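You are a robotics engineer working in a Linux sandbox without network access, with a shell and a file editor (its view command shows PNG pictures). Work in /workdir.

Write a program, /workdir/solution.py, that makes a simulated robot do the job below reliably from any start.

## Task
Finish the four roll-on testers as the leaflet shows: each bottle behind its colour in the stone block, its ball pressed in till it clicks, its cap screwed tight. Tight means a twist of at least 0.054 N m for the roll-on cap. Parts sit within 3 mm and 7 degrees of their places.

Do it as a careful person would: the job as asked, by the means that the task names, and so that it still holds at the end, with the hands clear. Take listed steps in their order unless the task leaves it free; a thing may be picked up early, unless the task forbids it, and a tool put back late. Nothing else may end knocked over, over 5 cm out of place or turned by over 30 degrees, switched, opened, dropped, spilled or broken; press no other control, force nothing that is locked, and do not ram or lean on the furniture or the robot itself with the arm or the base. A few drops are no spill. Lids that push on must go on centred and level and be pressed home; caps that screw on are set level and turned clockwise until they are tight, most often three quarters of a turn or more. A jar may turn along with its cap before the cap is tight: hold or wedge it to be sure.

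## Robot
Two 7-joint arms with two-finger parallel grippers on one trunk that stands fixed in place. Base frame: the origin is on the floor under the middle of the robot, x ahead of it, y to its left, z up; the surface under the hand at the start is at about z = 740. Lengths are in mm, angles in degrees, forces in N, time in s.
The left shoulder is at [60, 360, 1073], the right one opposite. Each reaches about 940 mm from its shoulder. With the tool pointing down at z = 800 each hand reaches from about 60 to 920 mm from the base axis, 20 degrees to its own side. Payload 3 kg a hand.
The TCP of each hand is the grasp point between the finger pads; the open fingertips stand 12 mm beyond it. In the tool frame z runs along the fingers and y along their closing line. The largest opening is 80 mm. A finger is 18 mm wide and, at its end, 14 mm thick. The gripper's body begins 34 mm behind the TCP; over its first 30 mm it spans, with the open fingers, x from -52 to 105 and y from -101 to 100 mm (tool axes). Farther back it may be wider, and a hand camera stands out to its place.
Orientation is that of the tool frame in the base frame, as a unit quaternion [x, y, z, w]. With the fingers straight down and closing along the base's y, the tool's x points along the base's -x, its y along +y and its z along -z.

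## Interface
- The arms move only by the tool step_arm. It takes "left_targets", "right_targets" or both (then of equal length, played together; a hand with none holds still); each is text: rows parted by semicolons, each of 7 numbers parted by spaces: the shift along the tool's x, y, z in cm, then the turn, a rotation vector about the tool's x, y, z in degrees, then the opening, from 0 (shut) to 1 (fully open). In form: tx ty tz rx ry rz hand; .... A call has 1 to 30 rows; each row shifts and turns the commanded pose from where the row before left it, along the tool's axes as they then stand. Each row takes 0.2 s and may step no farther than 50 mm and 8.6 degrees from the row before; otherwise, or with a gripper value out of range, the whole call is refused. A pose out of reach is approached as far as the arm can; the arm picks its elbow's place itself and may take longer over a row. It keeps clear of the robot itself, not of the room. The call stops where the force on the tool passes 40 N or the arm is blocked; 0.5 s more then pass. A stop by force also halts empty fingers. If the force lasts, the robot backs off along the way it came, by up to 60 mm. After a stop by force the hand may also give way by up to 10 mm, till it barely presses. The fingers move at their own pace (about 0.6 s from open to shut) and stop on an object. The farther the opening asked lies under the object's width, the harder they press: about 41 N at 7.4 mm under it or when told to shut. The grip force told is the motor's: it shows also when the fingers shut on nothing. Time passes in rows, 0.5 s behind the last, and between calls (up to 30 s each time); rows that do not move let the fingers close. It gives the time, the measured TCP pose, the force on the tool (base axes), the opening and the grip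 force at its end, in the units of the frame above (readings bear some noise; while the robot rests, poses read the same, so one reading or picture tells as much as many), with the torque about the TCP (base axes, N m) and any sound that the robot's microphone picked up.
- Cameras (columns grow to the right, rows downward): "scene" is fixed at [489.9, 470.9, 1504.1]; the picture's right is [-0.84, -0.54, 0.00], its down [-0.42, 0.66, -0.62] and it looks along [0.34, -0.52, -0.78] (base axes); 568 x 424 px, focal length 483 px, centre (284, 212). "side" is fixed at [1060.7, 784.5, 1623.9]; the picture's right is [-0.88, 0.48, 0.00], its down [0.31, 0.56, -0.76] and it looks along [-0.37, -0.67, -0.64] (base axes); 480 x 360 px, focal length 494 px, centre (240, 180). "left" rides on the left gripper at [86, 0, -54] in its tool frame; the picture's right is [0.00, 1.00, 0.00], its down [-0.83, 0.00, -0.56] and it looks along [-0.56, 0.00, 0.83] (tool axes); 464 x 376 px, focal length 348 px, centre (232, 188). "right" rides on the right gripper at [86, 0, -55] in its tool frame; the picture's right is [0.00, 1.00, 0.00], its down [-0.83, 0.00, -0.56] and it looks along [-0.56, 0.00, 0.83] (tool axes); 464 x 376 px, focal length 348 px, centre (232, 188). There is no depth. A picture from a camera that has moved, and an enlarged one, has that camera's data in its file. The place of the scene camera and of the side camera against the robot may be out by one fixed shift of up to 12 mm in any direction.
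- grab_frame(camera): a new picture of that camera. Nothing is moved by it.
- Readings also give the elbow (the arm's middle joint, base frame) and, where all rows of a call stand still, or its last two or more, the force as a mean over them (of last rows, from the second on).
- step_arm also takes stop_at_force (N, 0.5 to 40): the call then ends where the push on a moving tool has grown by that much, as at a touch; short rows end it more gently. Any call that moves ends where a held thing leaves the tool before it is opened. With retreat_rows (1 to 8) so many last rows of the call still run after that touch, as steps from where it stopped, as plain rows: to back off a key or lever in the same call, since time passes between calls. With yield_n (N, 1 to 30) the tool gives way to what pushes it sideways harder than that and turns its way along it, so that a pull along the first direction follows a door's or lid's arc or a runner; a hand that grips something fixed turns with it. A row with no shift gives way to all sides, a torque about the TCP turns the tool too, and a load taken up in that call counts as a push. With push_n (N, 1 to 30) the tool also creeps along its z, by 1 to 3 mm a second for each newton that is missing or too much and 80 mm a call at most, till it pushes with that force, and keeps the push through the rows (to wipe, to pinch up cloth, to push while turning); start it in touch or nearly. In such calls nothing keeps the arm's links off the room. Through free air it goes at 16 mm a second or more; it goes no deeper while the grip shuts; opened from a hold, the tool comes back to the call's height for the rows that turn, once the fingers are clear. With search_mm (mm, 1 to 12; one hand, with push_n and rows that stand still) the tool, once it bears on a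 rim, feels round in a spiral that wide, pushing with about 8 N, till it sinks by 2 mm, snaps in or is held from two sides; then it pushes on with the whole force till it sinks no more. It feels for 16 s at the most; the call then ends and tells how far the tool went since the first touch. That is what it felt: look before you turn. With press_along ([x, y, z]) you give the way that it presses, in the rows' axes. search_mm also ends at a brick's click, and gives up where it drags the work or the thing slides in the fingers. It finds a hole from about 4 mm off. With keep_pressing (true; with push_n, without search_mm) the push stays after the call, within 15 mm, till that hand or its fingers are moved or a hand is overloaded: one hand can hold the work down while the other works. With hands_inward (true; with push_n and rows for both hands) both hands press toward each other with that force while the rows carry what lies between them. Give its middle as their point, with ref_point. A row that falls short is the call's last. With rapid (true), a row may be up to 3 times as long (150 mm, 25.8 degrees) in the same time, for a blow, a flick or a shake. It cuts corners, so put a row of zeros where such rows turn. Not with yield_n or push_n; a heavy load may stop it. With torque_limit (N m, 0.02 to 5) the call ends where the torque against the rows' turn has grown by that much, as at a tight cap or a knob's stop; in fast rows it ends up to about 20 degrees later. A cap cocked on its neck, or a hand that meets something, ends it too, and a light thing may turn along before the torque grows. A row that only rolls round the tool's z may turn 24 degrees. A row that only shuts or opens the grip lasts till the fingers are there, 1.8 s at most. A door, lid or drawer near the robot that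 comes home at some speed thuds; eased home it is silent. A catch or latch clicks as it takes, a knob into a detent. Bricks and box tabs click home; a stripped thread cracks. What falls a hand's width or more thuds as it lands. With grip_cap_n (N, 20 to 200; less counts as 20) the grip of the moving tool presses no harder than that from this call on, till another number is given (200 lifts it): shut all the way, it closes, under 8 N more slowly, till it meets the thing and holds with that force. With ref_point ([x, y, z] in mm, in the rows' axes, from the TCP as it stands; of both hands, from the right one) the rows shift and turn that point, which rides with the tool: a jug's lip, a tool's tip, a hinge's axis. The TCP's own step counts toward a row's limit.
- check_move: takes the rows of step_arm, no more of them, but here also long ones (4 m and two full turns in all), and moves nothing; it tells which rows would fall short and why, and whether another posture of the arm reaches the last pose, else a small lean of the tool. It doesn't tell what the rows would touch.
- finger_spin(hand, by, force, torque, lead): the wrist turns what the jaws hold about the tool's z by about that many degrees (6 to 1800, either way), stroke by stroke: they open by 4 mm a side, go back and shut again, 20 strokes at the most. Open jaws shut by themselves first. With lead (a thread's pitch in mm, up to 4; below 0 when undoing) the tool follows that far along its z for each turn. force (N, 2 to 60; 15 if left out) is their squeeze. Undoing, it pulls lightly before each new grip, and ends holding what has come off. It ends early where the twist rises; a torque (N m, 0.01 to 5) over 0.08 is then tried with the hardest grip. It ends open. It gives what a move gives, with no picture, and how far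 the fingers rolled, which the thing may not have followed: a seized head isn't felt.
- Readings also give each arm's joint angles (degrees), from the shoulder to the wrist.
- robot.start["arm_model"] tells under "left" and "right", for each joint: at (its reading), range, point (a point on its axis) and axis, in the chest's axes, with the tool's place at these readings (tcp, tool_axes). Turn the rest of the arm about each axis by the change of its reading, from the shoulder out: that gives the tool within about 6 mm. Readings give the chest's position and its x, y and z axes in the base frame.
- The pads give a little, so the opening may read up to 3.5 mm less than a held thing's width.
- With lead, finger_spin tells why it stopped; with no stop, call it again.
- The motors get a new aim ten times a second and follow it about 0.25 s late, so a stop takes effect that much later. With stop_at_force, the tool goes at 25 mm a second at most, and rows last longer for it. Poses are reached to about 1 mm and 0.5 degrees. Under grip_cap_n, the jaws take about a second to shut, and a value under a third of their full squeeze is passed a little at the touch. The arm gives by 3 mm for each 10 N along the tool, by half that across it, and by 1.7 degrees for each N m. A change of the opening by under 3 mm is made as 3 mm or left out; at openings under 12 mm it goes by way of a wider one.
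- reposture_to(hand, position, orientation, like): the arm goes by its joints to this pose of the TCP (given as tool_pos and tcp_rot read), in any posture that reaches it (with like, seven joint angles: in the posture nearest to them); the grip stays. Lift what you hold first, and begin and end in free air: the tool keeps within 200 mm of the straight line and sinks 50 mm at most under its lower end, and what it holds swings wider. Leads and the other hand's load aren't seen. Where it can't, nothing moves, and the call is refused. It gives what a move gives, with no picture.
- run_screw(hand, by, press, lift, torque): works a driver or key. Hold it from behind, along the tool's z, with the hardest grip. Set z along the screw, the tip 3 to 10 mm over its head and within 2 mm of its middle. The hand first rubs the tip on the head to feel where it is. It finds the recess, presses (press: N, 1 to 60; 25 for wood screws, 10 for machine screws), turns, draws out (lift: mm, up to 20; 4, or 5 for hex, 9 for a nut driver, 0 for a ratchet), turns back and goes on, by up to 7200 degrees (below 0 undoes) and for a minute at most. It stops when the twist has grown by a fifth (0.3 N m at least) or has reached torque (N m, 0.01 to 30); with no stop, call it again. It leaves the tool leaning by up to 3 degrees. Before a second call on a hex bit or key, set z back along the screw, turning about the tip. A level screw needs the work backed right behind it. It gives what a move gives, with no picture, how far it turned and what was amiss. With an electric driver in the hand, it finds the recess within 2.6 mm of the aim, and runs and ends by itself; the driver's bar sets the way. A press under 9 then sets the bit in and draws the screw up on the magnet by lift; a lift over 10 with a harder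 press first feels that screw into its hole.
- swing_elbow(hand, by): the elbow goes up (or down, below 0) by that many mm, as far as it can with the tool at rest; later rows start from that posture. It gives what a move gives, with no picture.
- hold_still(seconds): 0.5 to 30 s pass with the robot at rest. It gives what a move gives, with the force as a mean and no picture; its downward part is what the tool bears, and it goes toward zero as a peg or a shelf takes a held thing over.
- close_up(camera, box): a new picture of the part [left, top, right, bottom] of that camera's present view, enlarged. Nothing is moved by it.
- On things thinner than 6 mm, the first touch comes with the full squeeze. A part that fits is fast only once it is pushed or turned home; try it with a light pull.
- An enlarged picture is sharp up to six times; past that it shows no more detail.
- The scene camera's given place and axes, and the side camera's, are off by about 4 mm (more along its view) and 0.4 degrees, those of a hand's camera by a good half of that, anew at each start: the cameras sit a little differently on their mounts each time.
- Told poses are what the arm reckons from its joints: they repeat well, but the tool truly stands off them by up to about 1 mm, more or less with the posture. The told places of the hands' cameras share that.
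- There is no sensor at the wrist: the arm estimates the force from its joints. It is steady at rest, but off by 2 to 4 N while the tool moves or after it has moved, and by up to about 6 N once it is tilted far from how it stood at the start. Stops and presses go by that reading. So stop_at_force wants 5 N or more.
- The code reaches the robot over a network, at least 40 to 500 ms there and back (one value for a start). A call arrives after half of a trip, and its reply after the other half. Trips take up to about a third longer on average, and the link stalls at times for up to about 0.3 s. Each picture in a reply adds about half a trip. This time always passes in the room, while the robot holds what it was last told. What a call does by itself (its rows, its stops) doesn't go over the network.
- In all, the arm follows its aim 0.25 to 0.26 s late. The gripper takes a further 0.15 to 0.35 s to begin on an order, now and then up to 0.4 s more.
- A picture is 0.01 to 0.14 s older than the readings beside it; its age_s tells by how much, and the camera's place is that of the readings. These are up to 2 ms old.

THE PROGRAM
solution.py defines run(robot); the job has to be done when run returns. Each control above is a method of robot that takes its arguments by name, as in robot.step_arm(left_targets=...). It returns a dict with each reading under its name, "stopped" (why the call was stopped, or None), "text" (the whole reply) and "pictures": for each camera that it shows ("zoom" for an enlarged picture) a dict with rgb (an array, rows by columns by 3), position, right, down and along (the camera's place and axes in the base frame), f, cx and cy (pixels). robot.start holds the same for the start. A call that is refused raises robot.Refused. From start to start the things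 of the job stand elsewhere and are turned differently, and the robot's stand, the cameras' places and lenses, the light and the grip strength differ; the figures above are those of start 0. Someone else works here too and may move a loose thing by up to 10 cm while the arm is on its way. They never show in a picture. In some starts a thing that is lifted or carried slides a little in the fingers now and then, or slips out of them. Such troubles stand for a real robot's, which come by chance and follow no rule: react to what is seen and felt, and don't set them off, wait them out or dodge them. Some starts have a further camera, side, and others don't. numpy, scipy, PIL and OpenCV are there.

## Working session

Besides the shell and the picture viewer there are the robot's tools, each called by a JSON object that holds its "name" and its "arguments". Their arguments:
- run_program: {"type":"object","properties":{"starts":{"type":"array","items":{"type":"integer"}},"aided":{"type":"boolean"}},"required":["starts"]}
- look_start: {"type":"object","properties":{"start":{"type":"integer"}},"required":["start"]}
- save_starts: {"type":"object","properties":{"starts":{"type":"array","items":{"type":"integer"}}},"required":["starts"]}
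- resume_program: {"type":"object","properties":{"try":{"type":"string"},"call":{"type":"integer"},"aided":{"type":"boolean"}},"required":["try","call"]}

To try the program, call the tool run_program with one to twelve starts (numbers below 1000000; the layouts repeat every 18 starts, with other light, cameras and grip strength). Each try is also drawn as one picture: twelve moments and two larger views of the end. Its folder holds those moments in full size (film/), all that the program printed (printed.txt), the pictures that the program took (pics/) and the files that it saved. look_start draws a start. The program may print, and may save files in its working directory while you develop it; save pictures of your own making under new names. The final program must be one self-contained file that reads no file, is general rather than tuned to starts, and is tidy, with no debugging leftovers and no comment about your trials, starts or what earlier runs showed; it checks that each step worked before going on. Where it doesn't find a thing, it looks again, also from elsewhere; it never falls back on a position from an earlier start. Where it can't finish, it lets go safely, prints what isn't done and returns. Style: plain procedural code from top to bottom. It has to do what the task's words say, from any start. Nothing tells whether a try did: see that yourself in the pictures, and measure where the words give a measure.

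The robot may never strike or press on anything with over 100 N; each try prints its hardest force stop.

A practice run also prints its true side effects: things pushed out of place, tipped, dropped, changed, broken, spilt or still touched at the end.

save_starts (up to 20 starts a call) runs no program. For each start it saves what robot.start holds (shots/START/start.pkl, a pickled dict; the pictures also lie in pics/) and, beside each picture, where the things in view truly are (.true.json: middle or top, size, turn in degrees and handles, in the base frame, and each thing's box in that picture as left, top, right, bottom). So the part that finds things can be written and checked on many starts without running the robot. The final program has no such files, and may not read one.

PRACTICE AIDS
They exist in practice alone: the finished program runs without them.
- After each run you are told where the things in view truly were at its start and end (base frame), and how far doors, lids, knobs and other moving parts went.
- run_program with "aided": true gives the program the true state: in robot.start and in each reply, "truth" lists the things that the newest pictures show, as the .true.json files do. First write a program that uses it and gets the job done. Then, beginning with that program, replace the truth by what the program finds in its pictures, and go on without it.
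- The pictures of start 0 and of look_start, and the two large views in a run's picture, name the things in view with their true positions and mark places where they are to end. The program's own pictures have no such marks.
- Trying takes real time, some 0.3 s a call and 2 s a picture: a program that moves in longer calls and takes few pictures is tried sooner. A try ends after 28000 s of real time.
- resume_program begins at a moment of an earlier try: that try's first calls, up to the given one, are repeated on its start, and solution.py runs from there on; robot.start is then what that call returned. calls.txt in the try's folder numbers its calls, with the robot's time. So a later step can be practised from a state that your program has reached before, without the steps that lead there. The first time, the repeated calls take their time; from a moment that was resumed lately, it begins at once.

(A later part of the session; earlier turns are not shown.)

```bash
cd /workdir && cat src/40_survey.py src/50_plan.py
```

```text
# ---------------------------------------------------------------- finding the things on the table

def spots_showing(views, surfaces, height_of, step):
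    """The points over the table at which the views mostly show one of these surfaces."""
    spots = grid(*[np.arange(low, high, step) for low, high in AREA], (0,))
    spots[:, 2] = height_of(spots)
    shown, seen = np.zeros((2, len(spots)))
    for view in views:
        rows, columns = pixels_of(view, spots)
        seen += view["open"][rows, columns]
        shown += view["open"][rows, columns] * sum(view["surfaces"][rows, columns, SURFACES.index(s)] for s in surfaces)
    return spots[shown > 0.5 * seen + 0.1]


def turned(spots, yaws, tilt=0):
    return np.column_stack([np.repeat(spots, len(yaws), 0), np.tile(yaws, len(spots)), np.full(len(spots) * len(yaws), tilt)])


def inside(pose, size, points, margin=0):
    return (np.abs(to_frame(pose, points)[..., :2]) < np.array(size[:2]) / 2 + margin).all(-1)


def ground(world, points):
    """The height of what lies under each point: the table, the block or the holder."""
    heights = np.full(len(points), world["table"])
    for name, size in (("block", BLOCK_SIZE), ("holder", HOLDER_SIZE)):
        if world[name] is not None:
            heights[inside(world[name], size, points, 3)] = world[name][2]
    return heights


def find_furniture(views, world):
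    """Finds the block, the leaflet and the holder; gives the views without the leaflet."""
    table = world["table"]
    spots = spots_showing(views, ("green",), lambda spots: table + BLOCK_SIZE[2], 7)
    poses = turned(spots, np.arange(-180, 180, 8))
    poses[:, :3] = to_base(poses, [-HOLES[1, 0], -PATCH_Y, 0])[:, 0]
    pose, score = best_match(views, "block", poses, 6, 6)
    world["block"] = pose if score > 0.5 else None
    beside_block = without(views, [dict(kind="block", pose=pose)]) if score > 0.5 else views
    spots = spots_showing(beside_block, ("pale",), lambda spots: table + 6, 9)
    spots = spots[match(beside_block, "leaflet foot", turned(spots, [-90])) > 0.3] - [0, 0, 6]
    pose, score = best_match(beside_block, "leaflet", turned(spots, np.arange(-135, -44, 3)), 8, 3)
    world["leaflet"] = pose if score > 0.45 else None
    if score > 0.45:
        views, beside_block = [without(some, [dict(kind="leaflet", pose=pose)]) for some in (views, beside_block)]
    spots = spots_showing(beside_block, ("holder", "orange", "pale"), lambda spots: table + HOLDER_SIZE[2], 6)
    pose, score = best_match(beside_block, "holder", turned(spots, np.arange(-180, 0, 6)), 5, 5)
    world["holder"] = pose if score > 0.4 else None
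    return views


def find_part(views, world, kind, colour=None):
    """The likeliest loose part of a kind, standing or lying, and its score."""
    shape, name = PARTS[kind], colour or kind
    surfaces = {"bottle": (colour, "pale", "dark"), "ball": ("pale",), "cap": ("dark",)}[kind]
    others = [part_prism(part) for part in world["loose"] + fitted_parts(world)]
    found = []
    for height, yaws, tilt in ((shape["length"] / 2, [0], 0),
                               (shape["radius"], np.arange(0, 180 if kind == "cap" else 360, 15), -90)):
        spots = spots_showing(views, surfaces, lambda spots: ground(world, spots) + height, 3)
        if kind == "bottle" and tilt:
            spots = spots[match(views, colour + " spot", turned(spots, [0])) > 0.1]
        if kind == "ball":
            spots = spots[~inside(world["block"], BLOCK_SIZE, spots, 12)]
        for thing in others:
            spots = spots[distance_to(thing, 0, spots[:, None] * [1, 1, 0]) > shape["radius"] - 4] if len(spots) else spots
        for doubted in (False, True):
            near = np.any([apart(spots, pose) < 12 for pose in world["doubted"] + [np.zeros(3)]], 0)
            pose, score = best_match(views, name, turned(spots[near == doubted], yaws, tilt), 3, 12 * bool(tilt))
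            found.append((score - 0.2 * doubted, pose))
    score, pose = max(found, key=lambda pair: pair[0])
    return dict(kind=kind, colour=colour, pose=pose), score


def find_stacks(views, world):
    """Notes the parts that sit in or on their places without having been checked there."""
    for slot, stack in enumerate(world["stacks"]):
        for kind in PARTS:
            if (kind, slot) not in world["done"]:
                stack.pop(kind, None)
                seat = seat_pose(world, slot, kind)
                poses = seat + grid((-2, 0, 2), (-2, 0, 2), np.arange(0, 13, 2), (0,), (0,))
                sight = without(views, [part for part in fitted_parts(world) if part["colour"] != COLOURS[slot]])
                scores = match(sight, COLOURS[slot] + " in block" if kind == "bottle" else kind + " on bottle", poses)
                if scores.max() > 0.5:
                    stack[kind] = poses[scores.argmax(), 2] - seat[2]
                break


def find_parts(views, world):
    """Lists the loose parts that are still wanted, as far as they show."""
    find_stacks(views, world)
    world["loose"] = []
    world["bare"] = spots_showing(views, ("wood",), lambda spots: world["table"], 25)
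    views = without(views, fitted_parts(world) + [dict(kind="patches", pose=world["block"])], 2)
    if world["holder"] is not None:
        for socket in to_base(world["holder"], SOCKETS + [0, 0, PARTS["ball"]["length"] / 2 - STEM]):
            pose, score = best_match(views, "ball", turned(socket + grid((-3, 0, 3), (-3, 0, 3), (0,)), [0]), 2, 0)
            if score > 0.35:
                world["loose"].append(dict(kind="ball", colour=None, pose=pose))
        views = without(views, world["loose"], 2)
    for kind in ("bottle", "cap", "ball"):
        wanted = [slot for slot, stack in enumerate(world["stacks"]) if kind not in stack]
        for slot in wanted[sum(part["kind"] == kind for part in world["loose"]):]:
            part, score = find_part(views, world, kind, COLOURS[slot] if kind == "bottle" else None)
            if score > 0.35:
                world["loose"].append(part)
                views = without(views, [part], 2)


def missing_parts(world):
    return sum(len(PARTS) - len(stack) for stack in world["stacks"]) - len(world["loose"])
# ---------------------------------------------------------------- choosing how to hold a part

YAWS = np.arange(-240, 241, 15)
OPEN_BY = 14
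CAP_SLANT = 8  # The fingers cross a cap at this angle at least: in line with the pads' grooves its ribs can jam.


def approach_opening(kind):
    return 2 * PARTS[kind]["radius"] + OPEN_BY


def pad_drop(tilt):
    """How far the fingertips reach under the TCP."""
    return 12 * np.cos(np.radians(tilt)) + 9 * abs(np.sin(np.radians(tilt)))


def grasp_pose(part, yaw, tilt):
    """The tool's pose round a part, and the load that this grip gives."""
    shape, pose = PARTS[part["kind"]], part["pose"].copy()
    if lies(part):
        turns = round((yaw - pose[3]) / 180)
        pose[3:] = pose[3] + 180 * turns, wrap(pose[4] * (-1) ** turns)
        point = to_base(pose, [0, 0, shape["grip"] - 4])[0]
        point[2] = max(point[2], pose[2] - shape["radius"] + pad_drop(tilt) + 2.5)
    else:
        pose[3] = yaw
        point = pose[:3] + [0, 0, shape["grip"]]
        if part["kind"] == "ball":
            point[2] += pad_drop(tilt) - pad_drop(0)
    tool = np.array([*point, pose[3], tilt])
    return tool, dict(kind=part["kind"], offset=to_frame(tool, pose[:3]), tilt=pose[4] - tilt)


def release_pose(goal, load, yaw):
    """The tool's pose that brings a load to the goal."""
    tool = np.array([0, 0, 0, yaw, wrap(goal[4] - load["tilt"])], float)
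    tool[:3] = goal[:3] - to_base(tool, load["offset"])[0]
    return tool


def backed_off(poses, rise):
    """Poses drawn back along the fingers till they stand higher by rise."""
    axis = turn_of(poses)[..., 2]
    return poses + np.concatenate([axis * rise / axis[..., 2:], 0 * poses[..., 3:]], -1)


def look_rise(part):
    """How far over its grip the hand stands to look at a part."""
    return 50 if part["kind"] == "bottle" and not lies(part) else 38


def place_rise(kind):
    """How far over its place a held part waits while the hand looks."""
    return {"bottle": HOLE_DEPTH, "ball": STEM, "cap": 25}[kind] + 28


def sight_costs(world, waiting, part, but):
    """What it costs that the hand's camera sees a part past other things, or too steeply to see its side."""
    foot = np.append(part["pose"][:2], min(part["pose"][2], world["table"] + 35))
    sights = to_base(waiting, CAMERA @ FINGERS_DOWN) - foot
    lines = foot + sights * np.linspace(0.2, 0.7, 8)[:, None]
    hidden = sum(0.8 * np.maximum(12 - distance_to(thing, world["table"], lines), 0) for thing in obstacles(world, but))
    return hidden + (not lies(part)) * np.maximum(elevation(sights[:, 0]) - 64, 0)


def pose_costs(rig, hand, world, poses, part, but, rise, load=None):
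    """What speaks against each pose round a part (infinite where it cannot be), and against the view from over it."""
    waiting = backed_off(poses, rise)
    room = np.minimum(slack(rig, hand, poses), slack(rig, hand, waiting))
    costs = np.full((2, len(poses)), np.inf)
    inside = room > 0
    if inside.any():
        poses, waiting, opening = poses[inside], waiting[inside], approach_opening(part["kind"])
        gaps = np.minimum(clearances(rig, hand, world, poses, opening, but),
                          clearances(rig, hand, world, waiting, opening, but, load))
        if abs(poses[0, 4]) > 10:
            gaps = np.minimum(gaps, clearances(rig, hand, world, (poses + waiting) / 2, opening, but))
        tight = np.where(gaps > 1.8, 3 * np.maximum(20 / np.maximum(gaps, 1) - 1, 0), np.inf).sum(1)
        wound = SIDE[hand] * (poses[:, 3] - bearing(poses[:, :3] - rig["shoulder"][hand]))
        awkward = 0.4 * np.maximum(30 - room[inside], 0) + 0.01 * np.abs(wound)
        tilted = 0.15 * np.abs(poses[:, 4]) + 0.003 * poses[:, 4] ** 2
        failed = sum(12 * (apart(poses, pose) < 40) * (np.abs(poses[:, 3] - pose[3]) < 25) for pose in rig["shunned"])
        costs[:, inside] = tight + awkward + tilted, sight_costs(world, waiting, part, but) + failed
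    return costs


def grasp_options(rig, hand, world, part, tilts=None):
    """For each tilt and way of holding: the tool's poses, their costs and the load."""
    if lies(part):
        choices = [(part["pose"][3] + flip + np.array([-360, 0, 360]), tilt) for flip in (0, 180)
                   for tilt in tilts or range(-50, 36, 5)]
    else:
        choices = [(YAWS, tilt) for tilt in tilts or (0, 8, -8, 16, -16, 24, -24, 32, -32, 45, -45)]
    for yaws, tilt in choices:
        if part["kind"] == "cap" and abs(tilt) < CAP_SLANT:
            continue
        poses, loads = zip(*[grasp_pose(part, yaw, tilt) for yaw in yaws])
        costs = pose_costs(rig, hand, world, np.array(poses), part, [part], look_rise(part))
        if np.isfinite(costs).any():
            yield np.array(poses), costs, loads[0]


def release_options(rig, hand, world, load, goal, but):
    yaws = YAWS
    if abs(goal[4]) == 90:
        goal = facing_as(goal, load)
        yaws = goal[3] + np.array([-360, 0, 360])
    poses = np.array([release_pose(goal, load, yaw) for yaw in yaws])
    if abs(poses[0, 4]) > 65:
        return poses, np.full(len(poses), np.inf)
    placed = dict(kind=load["kind"], pose=goal)
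    return poses, pose_costs(rig, hand, world, poses, placed, but + [placed], place_rise(load["kind"]), load).sum(0)


def plans_for(rig, world, part, goals):
    """Ways to take the part to one of the goals, the best first."""
    plans = []
    for hand in HANDS:
        for grasps, grasp_costs, load in grasp_options(rig, hand, world, part):
            for goal in goals:
                releases, release_costs = release_options(rig, hand, world, load, goal, [part])
                costs = grasp_costs.sum(0)[:, None] + release_costs + 0.01 * np.abs(grasps[:, None, 3] - releases[:, 3])
                costs += 0.02 * np.maximum(-SIDE[hand] * (part["pose"][1] + goal[1]), 0)
                for _ in range(3):
                    i, j = np.unravel_index(costs.argmin(), costs.shape)
                    if np.isfinite(costs[i, j]):
                        plans.append(dict(cost=costs[i, j], hand=hand, grasp=grasps[i], release=releases[j],
                                          load=load, goal=goal))
                    costs[max(i - 1, 0):i + 2, max(j - 1, 0):j + 2] = np.inf
    return sorted(plans, key=lambda plan: plan["cost"])


def free_spots(world, part):
    """A few bare places with much room round them, well within reach."""
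    spots = world["bare"][(np.abs(world["bare"][:, 0] - 560) < 100) & (np.abs(world["bare"][:, 1]) < 340)]
    room = np.full(len(spots), 160.0)
    for thing in obstacles(world, [part]):
        local = np.abs(to_frame(thing["pose"], spots)[:, :2])
        room = np.minimum(room, np.linalg.norm(np.maximum(local - thing["half"], 0), axis=1) - thing["radius"])
    worth, chosen = room - 0.1 * apart(spots, part["pose"]), []
    while len(chosen) < 3 and len(spots) and worth.max() > 0:
        chosen.append(spots[worth.argmax()])
        worth[apart(spots, chosen[-1]) < 70] = 0
    return chosen


def halfway_goals(rig, world, part):
    """Places on the table from which a part is easier to take to its seat than from where it is."""
    shape = PARTS[part["kind"]]
    if not lies(part) and abs(part["pose"][4]) < 90:
        return [np.array([*spot + [0, 0, shape["length"] / 2], 0, 0]) for spot in free_spots(world, part)]
    if not lies(part):
        return [np.array([*spot + [0, 0, 15], 0, tilt]) for spot in free_spots(world, part) for tilt in (-110, 110)]
    rated = []
    rest = dict(world, loose=[each for each in world["loose"] if each is not part])
    for spot in free_spots(world, part):
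        for yaw in range(-180, 180, 30):
            laid = dict(part, pose=np.array([*spot + [0, 0, shape["radius"]], yaw, -90]))
            costs = [costs[0].min() for hand in HANDS for _, costs, load in grasp_options(rig, hand, rest, laid, [-40])
                     if abs(load["tilt"]) < 60]
            rated.append((min(costs, default=np.inf), laid["pose"]))
    return [pose for cost, pose in sorted(rated, key=lambda pair: pair[0])[:4] if np.isfinite(cost)]


def facing_as(goal, load):
    """A lying goal, written with the tilt that the load has."""
    same = goal[4] * load["tilt"] > 0
    return goal if same else goal * [1, 1, 1, 1, -1] + [0, 0, 0, 180, 0]


def first_reachable(rig, world, part, plans):
    for plan in plans[:8]:
        hand, kind = plan["hand"], part["kind"]
        park(rig, other(hand), world)
        look, waiting = backed_off(plan["grasp"], look_rise(part)), backed_off(plan["release"], place_rise(kind))
        way = route(rig, hand, world, tool_pose(rig, hand), look) + [plan["grasp"]]
        way += route(rig, hand, world, plan["grasp"], waiting, plan["load"]) + [plan["release"]]
        if can_reach(rig, hand, way):
            return plan
    return None


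def choose_plan(rig, world, part, seat):
    """Straight to the seat where that is easy, else by way of the table."""
    direct = plans_for(rig, world, part, [seat])
    plan = first_reachable(rig, world, part, [plan for plan in direct if plan["cost"] < 60 or part.get("shifted")])
    if plan is None:
        plan = first_reachable(rig, world, part, plans_for(rig, world, part, halfway_goals(rig, world, part)))
    plan = plan or first_reachable(rig, world, part, [plan for plan in direct if plan["cost"] >= 60])
    if plan is None:
        raise Trouble(f"no hand has room to take the {part['kind']}")
    return plan


def best_arc(rig, world, part, counts):
    """Chooses an arc of so many poses round a part in the block.

    Gives the hand, the arc in clockwise order, and the pose over it with the best view."""
    arcs = []
    for hand in HANDS:
        far = apart(tool_pose(rig, hand), part["pose"]) > 150
        for poses, costs, _ in grasp_options(rig, hand, world, part):
            for count in counts:
                room, sight = np.lib.stride_tricks.sliding_window_view(costs, count, 1)
                totals = room.max(1) + sight.min(1) + 200 / count + 3 * far
                first = totals.argmin()
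                look = backed_off(poses[first + sight[first].argmin()], look_rise(part))
                arcs.append((totals[first], hand, poses[first:first + count][::-1], look))
    for cost, hand, arc, look in sorted(arcs, key=lambda arc: arc[0])[:24:3]:
        if np.isfinite(cost):
            park(rig, other(hand), world)
            if can_reach(rig, hand, route(rig, hand, world, tool_pose(rig, hand), look) + [arc[0], arc[-1]]):
                return hand, arc, look
    raise Trouble(f"no hand has room round the {part['kind']}")
```

```bash
cd /workdir && cat src/60_skills.py src/70_run.py; cat dev/log.py dev/tw.py
```

```text
# ---------------------------------------------------------------- looking round

SURVEY_POSES = [(600, 150, 340, 0, -22), (460, 190, 340, 0, 0), PARKED]
FURTHER_POSES = [(520, 60, 260, -30, -35), (500, 330, 300, 20, -35), (660, 300, 280, 0, -15), (660, 40, 240, -40, -15)]


def take_view(rig, hand, around=None):
    """A new view from the hand's camera; with around, an enlarged one of the 40 mm round that point of a view."""
    robot, tool, opening = rig["robot"], tool_pose(rig, hand), reading(rig, hand, "opening")
    if around is None:
        picture = robot.grab_frame(camera=hand)["pictures"][hand]
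        if rig["tint"][hand] is None:
            rig["tint"][hand] = wood_tint([picture])
        return make_view(picture, rig["mount"][hand], rig["tint"][hand], tool, opening)
    view, point = around
    size = np.array(view["open"].shape[::-1])
    half = size / size[1] * max(25 * view["focal"] / np.linalg.norm(point - view["position"]), 35)
    middle = np.clip(project(view, point), half, size - half)
    picture = robot.close_up(camera=hand, box=[int(edge) for edge in (*middle - half, *middle + half)])["pictures"]["zoom"]
    return make_view(picture, rig["mount"][hand], None, tool, opening)


def views_from(rig, hand, world, poses):
    """Views from those of the poses that the hand can safely take."""
    park(rig, other(hand), world)
    rig["opening"][hand] = 80.0
    views = []
    for pose in poses:
        if slack(rig, hand, pose) > 0 and clearances(rig, hand, world, pose, 80).min() > 12:
            if can_reach(rig, hand, route(rig, hand, world, tool_pose(rig, hand), pose)):
                travel(rig, hand, world, pose, tolerance=5)
                views.append(take_view(rig, hand))
    return views


def set_up_camera(rig, hand, world, far_views):
    """Finds how the camera really sits on the hand, from views of the block all round."""
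    block = world["block"]
    outward = bearing(block[:3] - rig["shoulder"][hand])
    poses = [backed_off(np.array([*block[:3], outward + SIDE[hand] * turn, tilt]), 112)
             for turn, tilt in ((70, 0), (0, 22), (0, -18), (-80, 0), (-150, -15), (-160, 0))]
    mount, block = fit_mount(views_from(rig, hand, world, poses) + far_views, block)
    rig["mount"][hand] = mount
    return block[2] - BLOCK_SIZE[2]


def survey(rig, world):
    """Finds everything on the table, looking from further places while something is missing."""
    views = {hand: [] for hand in HANDS}
    for poses in (SURVEY_POSES, FURTHER_POSES):
        for hand in sorted(HANDS, key=lambda hand: abs(tool_pose(rig, hand)[1])):
            views[hand] += views_from(rig, hand, world, [mirrored(hand, world, pose) for pose in poses])
        sight = find_furniture(sum(views.values(), []), world)
        if world["block"] is None:
            continue
        if not world["set_up"]:
            world["table"] = np.mean([set_up_camera(rig, hand, world, views[hand]) for hand in HANDS[::-1]])
            world["set_up"] = True
            views = {hand: [mounted(view, rig["mount"][hand]) for view in views[hand]] for hand in HANDS}
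            sight = find_furniture(sum(views.values(), []), world)
        find_parts(sight, world)
        if missing_parts(world) <= 0 and world["leaflet"] is not None:
            return
    if world["block"] is None:
        raise Trouble("the block is nowhere to be seen")


def examine(rig, hand, world, part):
    """Takes a close look at a loose part and corrects its pose, a cap's ends included."""
    view = take_view(rig, hand)
    pose, quality = locate(view, part, part["colour"] or part["kind"], 9, ground(world, part["pose"][None, :3])[0] - 0.5)
    if quality < 0.4:
        world["doubted"].append(part["pose"])
        raise Trouble(f"the {part['kind']} is not where it was seen")
    if part["kind"] == "cap" and upturned(view, pose) > -0.4:
        view = take_view(rig, hand, (view, pose[:3]))
        pose = fit(view, dict(part, pose=pose), (1, 1, 0.3, 3 * lies(part), 0), (1, 0.6))[0]
        if upturned(view, pose) > (0 if lies(part) else 0.4):
            pose[4] = wrap(pose[4] + 180)
    part["pose"] = pose


def is_flat(view, world, slot):
    """Whether a view meets a hole at too low an angle to tell its distance."""
    return elevation(view["position"] - to_base(world["block"], HOLES[slot])[0]) < 42


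def sight_block(view, world):
    """Corrects the block's pose from a close view; tells whether it showed there."""
    sight = without([view], fitted_parts(world), 2)[0]
    poses = world["block"] + grid((-5, 0, 5), (-5, 0, 5), (0,), (-3, 0, 3), (0,))
    pose, score = best_match([sight], "block", poses, 3, 2)
    if score < 0.35:
        return False
    pose, quality, _ = fit(sight, dict(kind="block", pose=pose), (3, 3, 0.7, 2, 0),
                           expected=np.array([*pose[:2], world["table"] + BLOCK_SIZE[2], *pose[3:]]))
    shows = quality > (0.4 if apart(pose, world["block"]) < 4 else 0.55)
    if shows:
        world["block"] = pose
    return shows


def sight_bottle(view, world, slot):
    """The pose of a bottle in the block, from a close view. A flat view only tells how far it stands to the side."""
    flat = is_flat(view, world, slot)
    if not flat:
        sight_block(view, world)
    seat = seat_pose(world, slot, "bottle")
    nearer = [part for part in fitted_parts(world) if apart(part["pose"], seat) > 6 and
              apart(part["pose"], view["position"]) < apart(seat, view["position"])]
    over = [part for part in fitted_parts(world) if apart(part["pose"], seat) < 6 and part["kind"] != "bottle"]
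    pose, quality = locate(without([view], nearer + over, 2)[0], dict(kind="bottle", pose=seat),
                           COLOURS[slot] + " in block", 4 - flat, world["block"][2] + 1)
    if flat:
        across = np.cross(view["position"] - seat[:3], [0, 0, 1])
        return seat + np.append(across, [0, 0]) * (quality > 0.45) * ((pose - seat)[:3] @ across) / (across @ across)
    if quality < 0.35:
        raise Trouble("the bottle is not where it was seen")
    return pose


# ---------------------------------------------------------------- handling parts

def downward(rig, hand):
    return Rotation.from_quat(reading(rig, hand, "tcp_rot")).inv().apply([0, 0, -1]).round(4).tolist()


def feel_to(rig, hand, pose, force):
    """Goes slowly toward a pose till something is felt; tells whether it was."""
    stopped = play(rig, hand, rows_along(rig, hand, between(tool_pose(rig, hand), [pose], 5, 2)), stop_at_force=force)
    check_hold(rig, hand)
    return bool(stopped)


def press(rig, hand, force, rows, **options):
    """Plays rows while pushing straight down, then eases the push off."""
    play(rig, hand, rows, push_n=force, press_along=downward(rig, hand), **options)
    if force > 10:
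        play(rig, hand, still(5), push_n=1.5, press_along=downward(rig, hand))
    check_hold(rig, hand)


def holds(rig, hand, kind):
    return -5 < reading(rig, hand, "opening") - 2 * PARTS[kind]["radius"] < 1.5


def check_hold(rig, hand):
    load = rig["load"][hand]
    if load is not None and not holds(rig, hand, load["kind"]):
        raise Trouble(f"the {load['kind']} is not in the fingers")


def lift(rig, hand, rise):
    stopped = play(rig, hand, rows_up(rig, hand, rise, 12))
    check_hold(rig, hand)
    if stopped:
        raise Trouble(f"the {hand} arm was stopped: {stopped}")


def close_on(rig, hand, grasp, load):
    """Brings the open fingers round a part and shuts them on it."""
    if feel_to(rig, hand, grasp, 8) and np.linalg.norm((tool_pose(rig, hand) - grasp)[:3]) > 3:
        raise Trouble(f"the fingers met something on the way to the {load['kind']}")
    set_opening(rig, hand, 0)
    rig["load"][hand] = load
    check_hold(rig, hand)


def let_go(rig, hand):
    kind, rig["load"][hand] = rig["load"][hand]["kind"], None
    set_opening(rig, hand, approach_opening(kind))


def shed_cap(rig, hand):
    """Lets go of a cap on its bottle and sinks a little. A cap jammed in a pad holds the hand up, and is rocked off."""
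    top = tool_pose(rig, hand)[2]
    rig["load"][hand], rig["opening"][hand] = None, approach_opening("cap")
    rows = still(2)
    for rock in (5, 7, 9, 11):
        play(rig, hand, rows + rows_up(rig, hand, -3, 1.5))
        if top - tool_pose(rig, hand)[2] > 1.8:
            return
        rows = [[0, 0, 0, 0, way * rock / 2, 0] for way in (1, 1, -1, -1, -1, -1, 1, 1)]
    raise Trouble("the cap hangs on a finger")


def pick_up(rig, world, part, seat):
    """Takes a loose part off its place; gives the plan for it."""
    for _ in range(4):
        plan = choose_plan(rig, world, part, seat)
        hand, planned = plan["hand"], part["pose"]
        rig["opening"][hand] = approach_opening(part["kind"])
        travel(rig, hand, world, backed_off(plan["grasp"], look_rise(part)), tolerance=2)
        examine(rig, hand, world, part)
        if apart(part["pose"], planned) < 4 and np.abs(wrap(part["pose"] - planned)[3:]).max() < 8:
            break
    else:
        raise Trouble(f"the {part['kind']} shows in another pose at each look")
    grasp, load = grasp_pose(part, *plan["grasp"][3:])
    move(rig, hand, [backed_off(grasp, look_rise(part) - 8)])
    close_on(rig, hand, grasp, load)
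    world["loose"] = [each for each in world["loose"] if each is not part]
    lift(rig, hand, 15)
    return plan


def sight_load(rig, hand, view):
    """Corrects the pose of the part in the fingers from a view of it; gives the view without that part."""
    tool, load = tool_pose(rig, hand), rig["load"][hand]
    pose = slid_pose(view, tool, load)
    rig["load"][hand] = dict(load, offset=to_frame(tool, pose[:3]), tilt=pose[4] - tool[4])
    return without([view], [dict(kind=load["kind"], pose=pose)], 3)[0]


def set_down(rig, hand, world, part, goal, release):
    """Puts the held part on the table."""
    travel(rig, hand, world, backed_off(release, place_rise(part["kind"])), tolerance=2)
    sight_load(rig, hand, take_view(rig, hand))
    load = rig["load"][hand]
    release = release_pose(facing_as(goal, load) if abs(goal[4]) == 90 else goal, load, release[3])
    move(rig, hand, [release + UP * 10], tolerance=2)
    feel_to(rig, hand, release - UP * 4, 5)
    let_go(rig, hand)
    move(rig, hand, [backed_off(tool_pose(rig, hand), look_rise(part))], tolerance=3)
    world["loose"].append(dict(part, pose=goal, shifted=True))


def aim(rig, hand, world, slot, yaw):
    """Holds the part over its seat and looks at both; gives the tool's pose that would bring it home."""
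    kind = rig["load"][hand]["kind"]
    seat = seat_pose(world, slot, kind)
    for _ in range(3):
        waiting = backed_off(release_pose(seat, rig["load"][hand], yaw), place_rise(kind))
        travel(rig, hand, world, waiting, tolerance=2)
        view = sight_load(rig, hand, take_view(rig, hand))
        if kind != "bottle":
            seat[:2] = sight_bottle(view, world, slot)[:2]
        elif is_flat(view, world, slot) or sight_block(view, world):
            seat = seat_pose(world, slot, kind)
        else:
            raise Trouble("the block is not where it was seen")
        release = release_pose(seat, rig["load"][hand], yaw)
        if np.abs(backed_off(release, place_rise(kind)) - waiting).max() < 5:
            return release
    raise Trouble(f"the {kind} does not come to rest over its place")


def put_in(rig, hand, world, slot, yaw):
    """Lowers the held part into or onto its seat, feeling round for the way in where it meets a rim."""
    kind = rig["load"][hand]["kind"]
    entry, inside = {"bottle": (HOLE_DEPTH, 11), "ball": (STEM, 5.5), "cap": (25, THREAD_RISE + 3)}[kind]
    for search in (3, 5, 7):
        release = aim(rig, hand, world, slot, yaw)
        move(rig, hand, [release + UP * (entry + 12), release + UP * (entry + 5)], tolerance=0.6)
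        if not feel_to(rig, hand, release - UP * 7, 6):
            lift(rig, hand, entry + 20)
            raise Trouble(f"the {kind} finds nothing to rest on")
        if tool_pose(rig, hand)[2] - release[2] > inside:
            press(rig, hand, 9, still(2), search_mm=search)
        if tool_pose(rig, hand)[2] - release[2] < inside:
            return
        lift(rig, hand, entry + 20)
    raise Trouble(f"the {kind} does not go into its place")


def bring(rig, world, kind, slot):
    """Takes a loose part of this kind to a slot and presses it in; gives the hand, which then stands over it."""
    for _ in range(4):
        parts = [part for part in world["loose"] if part["kind"] == kind and part["colour"] in (None, COLOURS[slot])]
        if not parts:
            raise Trouble(f"no {kind} is to be seen")
        seat = seat_pose(world, slot, kind)
        part = min(parts, key=lambda part: apart(part["pose"], seat) + 300 * lies(part) - 1000 * ("shifted" in part))
        plan = pick_up(rig, world, part, seat)
        hand = plan["hand"]
        if plan["goal"] is seat:
            break
        set_down(rig, hand, world, part, plan["goal"], plan["release"])
    else:
        raise Trouble(f"the {kind} cannot be brought to its place")
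    rig["clicked"] = False
    put_in(rig, hand, world, slot, plan["release"][3])
    world["stacks"][slot][kind] = THREAD_RISE if kind == "cap" else 0
    if kind == "cap":
        shed_cap(rig, hand)
    else:
        press(rig, hand, {"bottle": 12, "ball": 28}[kind], still(5))
        let_go(rig, hand)
    lift(rig, hand, 12)
    move(rig, hand, [backed_off(tool_pose(rig, hand), 38)], tolerance=3)
    return hand


def sits_home(rig, hand, world, kind, slot):
    """Looks whether the bottle stands in its hole, or whether a ball that has clicked shows on it."""
    view = take_view(rig, hand)
    bottle = sight_bottle(view, world, slot)
    if kind == "bottle":
        return apart(bottle, seat_pose(world, slot, kind)) < 2.5
    ball = bottle + UP * (PARTS["ball"]["seat"] - PARTS["bottle"]["seat"])
    return rig["clicked"] and match([view], "ball on bottle", ball[None])[0] > 0.5


def look_from(rig, hand, world, look, slot):
    """Takes the hand to a pose over a bottle in the block; gives the bottle's pose and the view."""
    travel(rig, hand, world, look, tolerance=2)
    view = take_view(rig, hand)
    return sight_bottle(view, world, slot), view


def tap(rig, hand, look, bottle, kind, force):
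    """Presses shut fingertips on the top part of a tester; gives how far that stands over its seat."""
    top = bottle[2] + PARTS[kind]["seat"] - PARTS["bottle"]["seat"] + PARTS[kind]["length"] / 2
    touch = np.array([*bottle[:2], top + pad_drop(look[4]), *look[3:]])
    set_opening(rig, hand, 0)
    move(rig, hand, [touch + UP * 20], tolerance=1)
    touched = feel_to(rig, hand, touch - UP * 9, 5)
    if touched and force:
        press(rig, hand, force, still(6))
    rise = tool_pose(rig, hand)[2] - touch[2]
    lift(rig, hand, 25)
    if not touched:
        raise Trouble(f"the {kind} is not in its place")
    return rise


def push_home(rig, world, kind, slot):
    """Presses a bottle or a ball down that may stand too high in its place."""
    part = dict(kind=kind, pose=seat_pose(world, slot, kind))
    hand, _, look = best_arc(rig, world, part, [1])
    rig["opening"][hand] = approach_opening(kind)
    bottle, _ = look_from(rig, hand, world, look, slot)
    rise = tap(rig, hand, look, bottle, kind, 30)
    if abs(rise) > 2.5:
        raise Trouble(f"the {kind} stands {rise:.1f} mm off its height")


def label_shades(view, pose):
    """The colours round the side of a bottle's label that faces the camera."""
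    angles = np.radians(bearing(to_frame(pose, view["position"])) + np.arange(-70, 71, 10))
    points = np.stack(np.broadcast_arrays(10 * np.cos(angles), 10 * np.sin(angles), np.arange(-12, 10)[:, None]), -1)
    return view["surfaces"][(*pixels_of(view, to_base(pose, points)), SURFACES.index("pale"))].mean(0)


def turn_cap(rig, hand, arc, bottle, angle, force):
    """Turns a cap clockwise, stroke by stroke, while pressing its bottle on the seat to keep that from turning."""
    cap = dict(kind="cap", pose=bottle + UP * (PARTS["cap"]["seat"] - PARTS["bottle"]["seat"] + 1))
    strokes = int(np.ceil(angle / (arc[0, 3] - arc[-1, 3])))
    yaws = arc[0, 3] - np.linspace(0, angle / strokes, int(angle / strokes / 8) + 2)
    poses, loads = zip(*[grasp_pose(cap, yaw, arc[0, 4]) for yaw in yaws])
    move(rig, hand, [backed_off(poses[0], look_rise(cap) - 8)])
    for stroke in range(strokes):
        if stroke:
            move(rig, hand, [tool_pose(rig, hand) + UP * 5, poses[0] + UP * 3], tolerance=2.5)
        close_on(rig, hand, poses[0], loads[0])
        press(rig, hand, force, rows_along(rig, hand, poses[1:] + tool_pose(rig, hand) - poses[0]))
        if tool_pose(rig, hand)[3] > yaws[-1] + 10:
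            raise Trouble("the hand was held up while it turned the cap")
        shed_cap(rig, hand)
    lift(rig, hand, 32)


def screw_tight(rig, world, slot):
    """A cap is tight when it is down and a further turn drags the pressed bottle round with it."""
    part = dict(kind="cap", pose=seat_pose(world, slot, "cap"))
    hand, arc, look = best_arc(rig, world, part, range(4, 17))
    rig["opening"][hand] = approach_opening("cap")
    bottle, _ = look_from(rig, hand, world, look, slot)
    turn_cap(rig, hand, arc, bottle, THREAD_TURN, 7)
    bottle, view = look_from(rig, hand, world, look, slot)
    for _ in range(6):
        before = label_shades(view, bottle)
        turn_cap(rig, hand, arc, bottle, 130, 25)
        bottle, view = look_from(rig, hand, world, look, slot)
        if np.abs(label_shades(view, bottle) - before).sum() > 2.5:
            break
    else:
        raise Trouble("the cap does not come to a stop")
    rise = tap(rig, hand, look, bottle, "cap", 0)
    if rise > 2.5:
        raise Trouble(f"the cap stands {rise:.1f} mm too high")


def finish(rig, world, kind, slot):
    """Does one step for one tester and checks it."""
    hand = None if kind in world["stacks"][slot] else bring(rig, world, kind, slot)
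    if kind == "cap":
        screw_tight(rig, world, slot)
    elif hand is None or not sits_home(rig, hand, world, kind, slot):
        push_home(rig, world, kind, slot)


def free_hands(rig, world):
    """Puts down what a hand still holds, and lifts both hands clear."""
    for hand in HANDS:
        load = rig["load"][hand]
        if load is not None and holds(rig, hand, load["kind"]):
            part = dict(kind=load["kind"], colour=None, pose=held_pose(tool_pose(rig, hand), load))
            if not any(apart(part["pose"], fitted["pose"]) < 6 and fitted["kind"] == part["kind"] for fitted in fitted_parts(world)):
                lay_aside(rig, hand, world, part)
        if rig["load"][hand] is not None:
            let_go(rig, hand)
        rise = world["table"] + 150 - tool_pose(rig, hand)[2]
        if rise > 0:
            play(rig, hand, rows_up(rig, hand, rise, 20))


def lay_aside(rig, hand, world, part):
    """Puts the held part on a bare place, standing or lying as the grip allows."""
    load, shape = rig["load"][hand], PARTS[part["kind"]]
    options = []
    for spot in free_spots(world, part):
        goals = [np.array([*spot + [0, 0, shape["length"] / 2], 0, tilt]) for tilt in (0, 180)]
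        goals += [np.array([*spot + [0, 0, shape["radius"]], yaw, 90]) for yaw in range(-180, 180, 45)]
        for goal in goals:
            poses, costs = release_options(rig, hand, world, load, goal, [])
            options.append((costs.min(), goal, poses[costs.argmin()]))
    for cost, goal, release in sorted(options, key=lambda option: option[0])[:6]:
        way = route(rig, hand, world, tool_pose(rig, hand), backed_off(release, place_rise(part["kind"])), load)
        if np.isfinite(cost) and can_reach(rig, hand, way + [release]):
            set_down(rig, hand, world, part, goal, release)
            return
    raise Trouble(f"there is no place to put the {part['kind']} down")
# ---------------------------------------------------------------- the job

def run(robot):
    rig = make_rig(robot)
    world = dict(table=740.0, block=None, holder=None, leaflet=None, loose=[], doubted=[], bare=np.zeros((0, 3)),
                 stacks=[{} for _ in COLOURS], done=set(), set_up=False)
    known = False
    for kind in PARTS:
        for slot, colour in enumerate(COLOURS):
            earlier = list(PARTS)[:list(PARTS).index(kind)]
            for _ in range(5 if all((each, slot) in world["done"] for each in earlier) else 0):
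                try:
                    if not known:
                        free_hands(rig, world)
                        survey(rig, world)
                    known = False
                    finish(rig, world, kind, slot)
                except (Trouble, robot.Refused) as trouble:
                    print(f"{colour} tester, {kind}: {trouble}")
                    rig["shunned"] += [tool_pose(rig, hand) for hand in HANDS]
                    continue
                world["done"].add((kind, slot))
                world["stacks"][slot][kind] = 0
                known = True
                break
    try:
        free_hands(rig, world)
        for hand in HANDS:
            park(rig, hand, world)
    except (Trouble, robot.Refused) as trouble:
        print(f"while clearing the hands: {trouble}")
    undone = [f"{colour} {kind}" for kind in PARTS for slot, colour in enumerate(COLOURS) if (kind, slot) not in world["done"]]
    print("Not done: " + ", ".join(undone) if undone else "All four testers are finished.")
import pickle,sys,traceback,copy
np.set_printoptions(precision=1,suppress=True,linewidth=200)
import resource,time
def LOG(e):
    with open('data.pkl','ab') as f: pickle.dump(e,f)
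CTX={}; TROUBLES=[]
_print=print
def print(*a,**k):
    if a and isinstance(a[0],str) and (' tester, ' in a[0] or a[0].startswith(('Not done','All four','while'))) and 'sep' not in k: TROUBLES.append('#%d %s'%(CTX['spy'].n,a[0][:110]))
    _print(*a,**k)
class Spy:
    def __init__(s,r): s.r=r; s.start=r.start; s.Refused=r.Refused; s.n=0; s.truth=r.start.get('truth')
    def __getattr__(s,name):
        f=getattr(s.r,name)
        def call(**k):
            s.n+=1; r=f(**k); s.last=r
            if r.get('truth') is not None: s.truth=r['truth']
            if 'right_elbow' in r and r['right_elbow'][1]<CTX.get('elb',(0,))[0]: CTX['elb']=r['right_elbow'][1],s.n
            fr=[x.name for x in traceback.extract_stack()[:-1] if x.name not in('call','play','run','_run','<module>','wrapped')][-3:]
            if name in('grab_frame','close_up'):
                rig=CTX['rig']; h=k['camera']; w=CTX.get('world')
                LOG(dict(tag=fr[-2],n=s.n,hand=h,zoom=name=='close_up',pic=r['pictures']['zoom' if name=='close_up' else h],truth=r.get('truth'),tool=tool_pose(rig,h),opening=float(reading(rig,h,'opening')),load=copy.deepcopy(rig['load'][h]),mount=rig['mount'][h].copy(),tint=rig['tint'][h],world=copy.deepcopy({a:b for a,b in w.items() if a!='bare'})))
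                ld=rig['load'][h]
                if ld is not None and r.get('truth'):
                    hp=held_pose(tool_pose(rig,h),ld); t=nearest(hp,ld['kind'])
                    if t: print('    held: true-believed in tool frame',to_frame(tool_pose(rig,h),np.array(t['centre']))-ld['offset'],'tilt',t['tilt'],'believed %.0f'%hp[4])
            elif name=='step_arm':
                h='left' if 'left_targets' in k else 'right'
                if 'shed_cap' in fr:
                    CTX['shed']=CTX.get('shed',0)+1
                    if CTX['shed']>1: TROUBLES.append('#%d stuck cap %s'%(s.n,r[h+'_ft_force'])); print('  STUCK',s.n,r[h+'_tool_pos'],r[h+'_ft_force'])
                else: CTX['shed']=0
                opt={a:b for a,b in k.items() if 'targets' not in a and a!='press_along'}
                if (opt and k.get('push_n')!=1.5 and 'close_on' not in fr and 'turn_cap' not in fr) or r['stopped'] or r.get('heard') or VERBOSE: print('  #%d %.0fs %s %s'%(s.n,r['clock'],'>'.join(fr),h[0]),opt or '',r[h+'_tool_pos'],'F',r[h+'_ft_force'],'g',r[h+'_opening'],(r['stopped'] or '')[:110],r.get('heard') or '')
            elif name=='reposture_to': print('  #%d reposture'%s.n,k['hand'],'j3 %.0f'%(18-2*k['like'][2]),'->',r[k['hand']+'_joint angles'],r['stopped'] or '')
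            elif name=='check_move' and 'fall short' in r['text']: print('  #%d check_move:'%s.n,r['text'][:170])
            return r
        return call
VERBOSE=False
def nearest(pose,kind):
    T=[t for t in (CTX['spy'].truth or []) if (true_part(t) or {}).get('kind')==kind]
    return min(T,key=lambda t:np.linalg.norm(np.array(t['centre'])-pose[:3])) if T else None
def watch(name,after):
    f=globals()[name]
    def wrapped(*a,**k):
        r=f(*a,**k); after(r,*a,**k); return r
    globals()[name]=wrapped
def vs(pose,kind):
    t=nearest(pose,kind); return 'err %s tilt %s'%(pose[:3]-t['centre'],t['tilt']) if t else ''
watch('make_rig',lambda r,*a:CTX.update(rig=r))
_free=free_hands
def free_hands(rig,world): CTX['world']=world; return _free(rig,world)
watch('survey',lambda r,rig,w:print('#%d SURVEY table %.1f'%(CTX['spy'].n,w['table']),'block',w['block'],'holder',w['holder'],'leaflet',w['leaflet'],'missing',missing_parts(w),w['stacks'],'\n     ',*['%s%s'%(p['colour'] or p['kind'],p['pose'].round().astype(int)) for p in w['loose']]))
watch('set_up_camera',lambda r,rig,h,*a:print('mount',h,rig['mount'][h],'table %.1f'%r))
watch('choose_plan',lambda p,rig,w,part,seat:print('#%d plan'%CTX['spy'].n,part['colour'] or part['kind'],p['hand'],'cost %.0f'%p['cost'],p['grasp'],p['release'],'' if p['goal'] is seat else 'RELAY'))
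watch('best_arc',lambda r,*a:print('#%d arc'%CTX['spy'].n,r[0],r[1][0],r[1][-1,3],'look',r[2][3]))
watch('locate',lambda r,v,p,name,*a:print('    locate',name,r[0],'moved',(r[0]-p['pose'])[:4],'q %.2f'%r[1],vs(r[0],p['kind'])))
watch('upturned',lambda r,*a:print('    upturned %.2f'%r))
watch('slid_pose',lambda r,v,tool,ld:np.abs(r-held_pose(tool,ld)).max()>0.01 and print('    SLID',to_frame(tool*[1,1,1,1,0],r[:3])-to_frame(tool*[1,1,1,1,0],held_pose(tool,ld)[:3]),r[4]-held_pose(tool,ld)[4],vs(r,ld['kind'])))
watch('sight_block',lambda r,v,w:print('    block',r,w['block']))

watch('aim',lambda r,*a:print('    release',r))
watch('sits_home',lambda r,rig,h,w,kind,slot:print('    sits_home',kind,slot,r))
watch('tap',lambda r,rig,h,look,b,kind,f:print('    tap',kind,'rise %.1f'%r,'tilt',look[4],'true z',(nearest(b+UP*39,kind) or {}).get('centre')))
watch('look_from',lambda r,*a:(lambda c,b:c and b and print('    cap-bottle yaw %d'%wrap(c['yaw']-b['yaw']),'bottle yaw',b['yaw'],'cap z',c['centre'][2]))(nearest(r[0]+UP*39,'cap'),nearest(r[0],'bottle')))
watch('label_shades',lambda r,*a:print('    label',(r*10).astype(int)))
_run=run
def run(robot):
    spy=CTX['spy']=Spy(robot)
    try: _run(spy)
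    except Exception: traceback.print_exc(file=sys.stdout)
    print('elbow min y',CTX.get('elb'))
    print('calls',spy.n)
    TROUBLES.append('elbow %s rss %d cpu %d'%(CTX.get('elb'),resource.getrusage(resource.RUSAGE_SELF).ru_maxrss//1024,time.process_time()))
    print(' '*2600); print(*TROUBLES[-7:],sep='\n')
NAMES={'lave':'purple','mint':'green','cale':'orange','rose':'pink'}
def true_part(t):
    n=t['name']; c=np.array(t['centre'],float)
    pose=np.array([*c,t['yaw'],-t['tilt']],float)
    if 'roll-on bottle' in n: return dict(kind='bottle',colour=NAMES[n[:4]],pose=pose)
    if n=='roller ball': return dict(kind='ball',colour=None,pose=pose)
    if n=='roll-on cap': return dict(kind='cap',colour=None,pose=pose)
def true_world(T):
    w=dict(table=740.,block=None,holder=None,leaflet=None,loose=[],stacks=[{} for _ in range(4)])
    for t in T:
        n=t['name']; c=np.array(t['centre'],float); p=true_part(t)
        if p:
            if p['kind']=='cap' and p['pose'][2]<760: p['pose'][2]=750.4 if t['tilt']>45 else 754.5
            w['loose'].append(p)
        elif 'block' in n: w['block']=np.array([*c[:2],768,t['yaw'],0])
        elif 'holder' in n: w['holder']=np.array([*c[:2],762,t['yaw'],0])
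        elif 'leaflet' in n: w['leaflet']=np.array([*to_base([*c[:2],740,t['yaw'],0],[0,-96.5,0])[0],t['yaw'],0])
    return w
```

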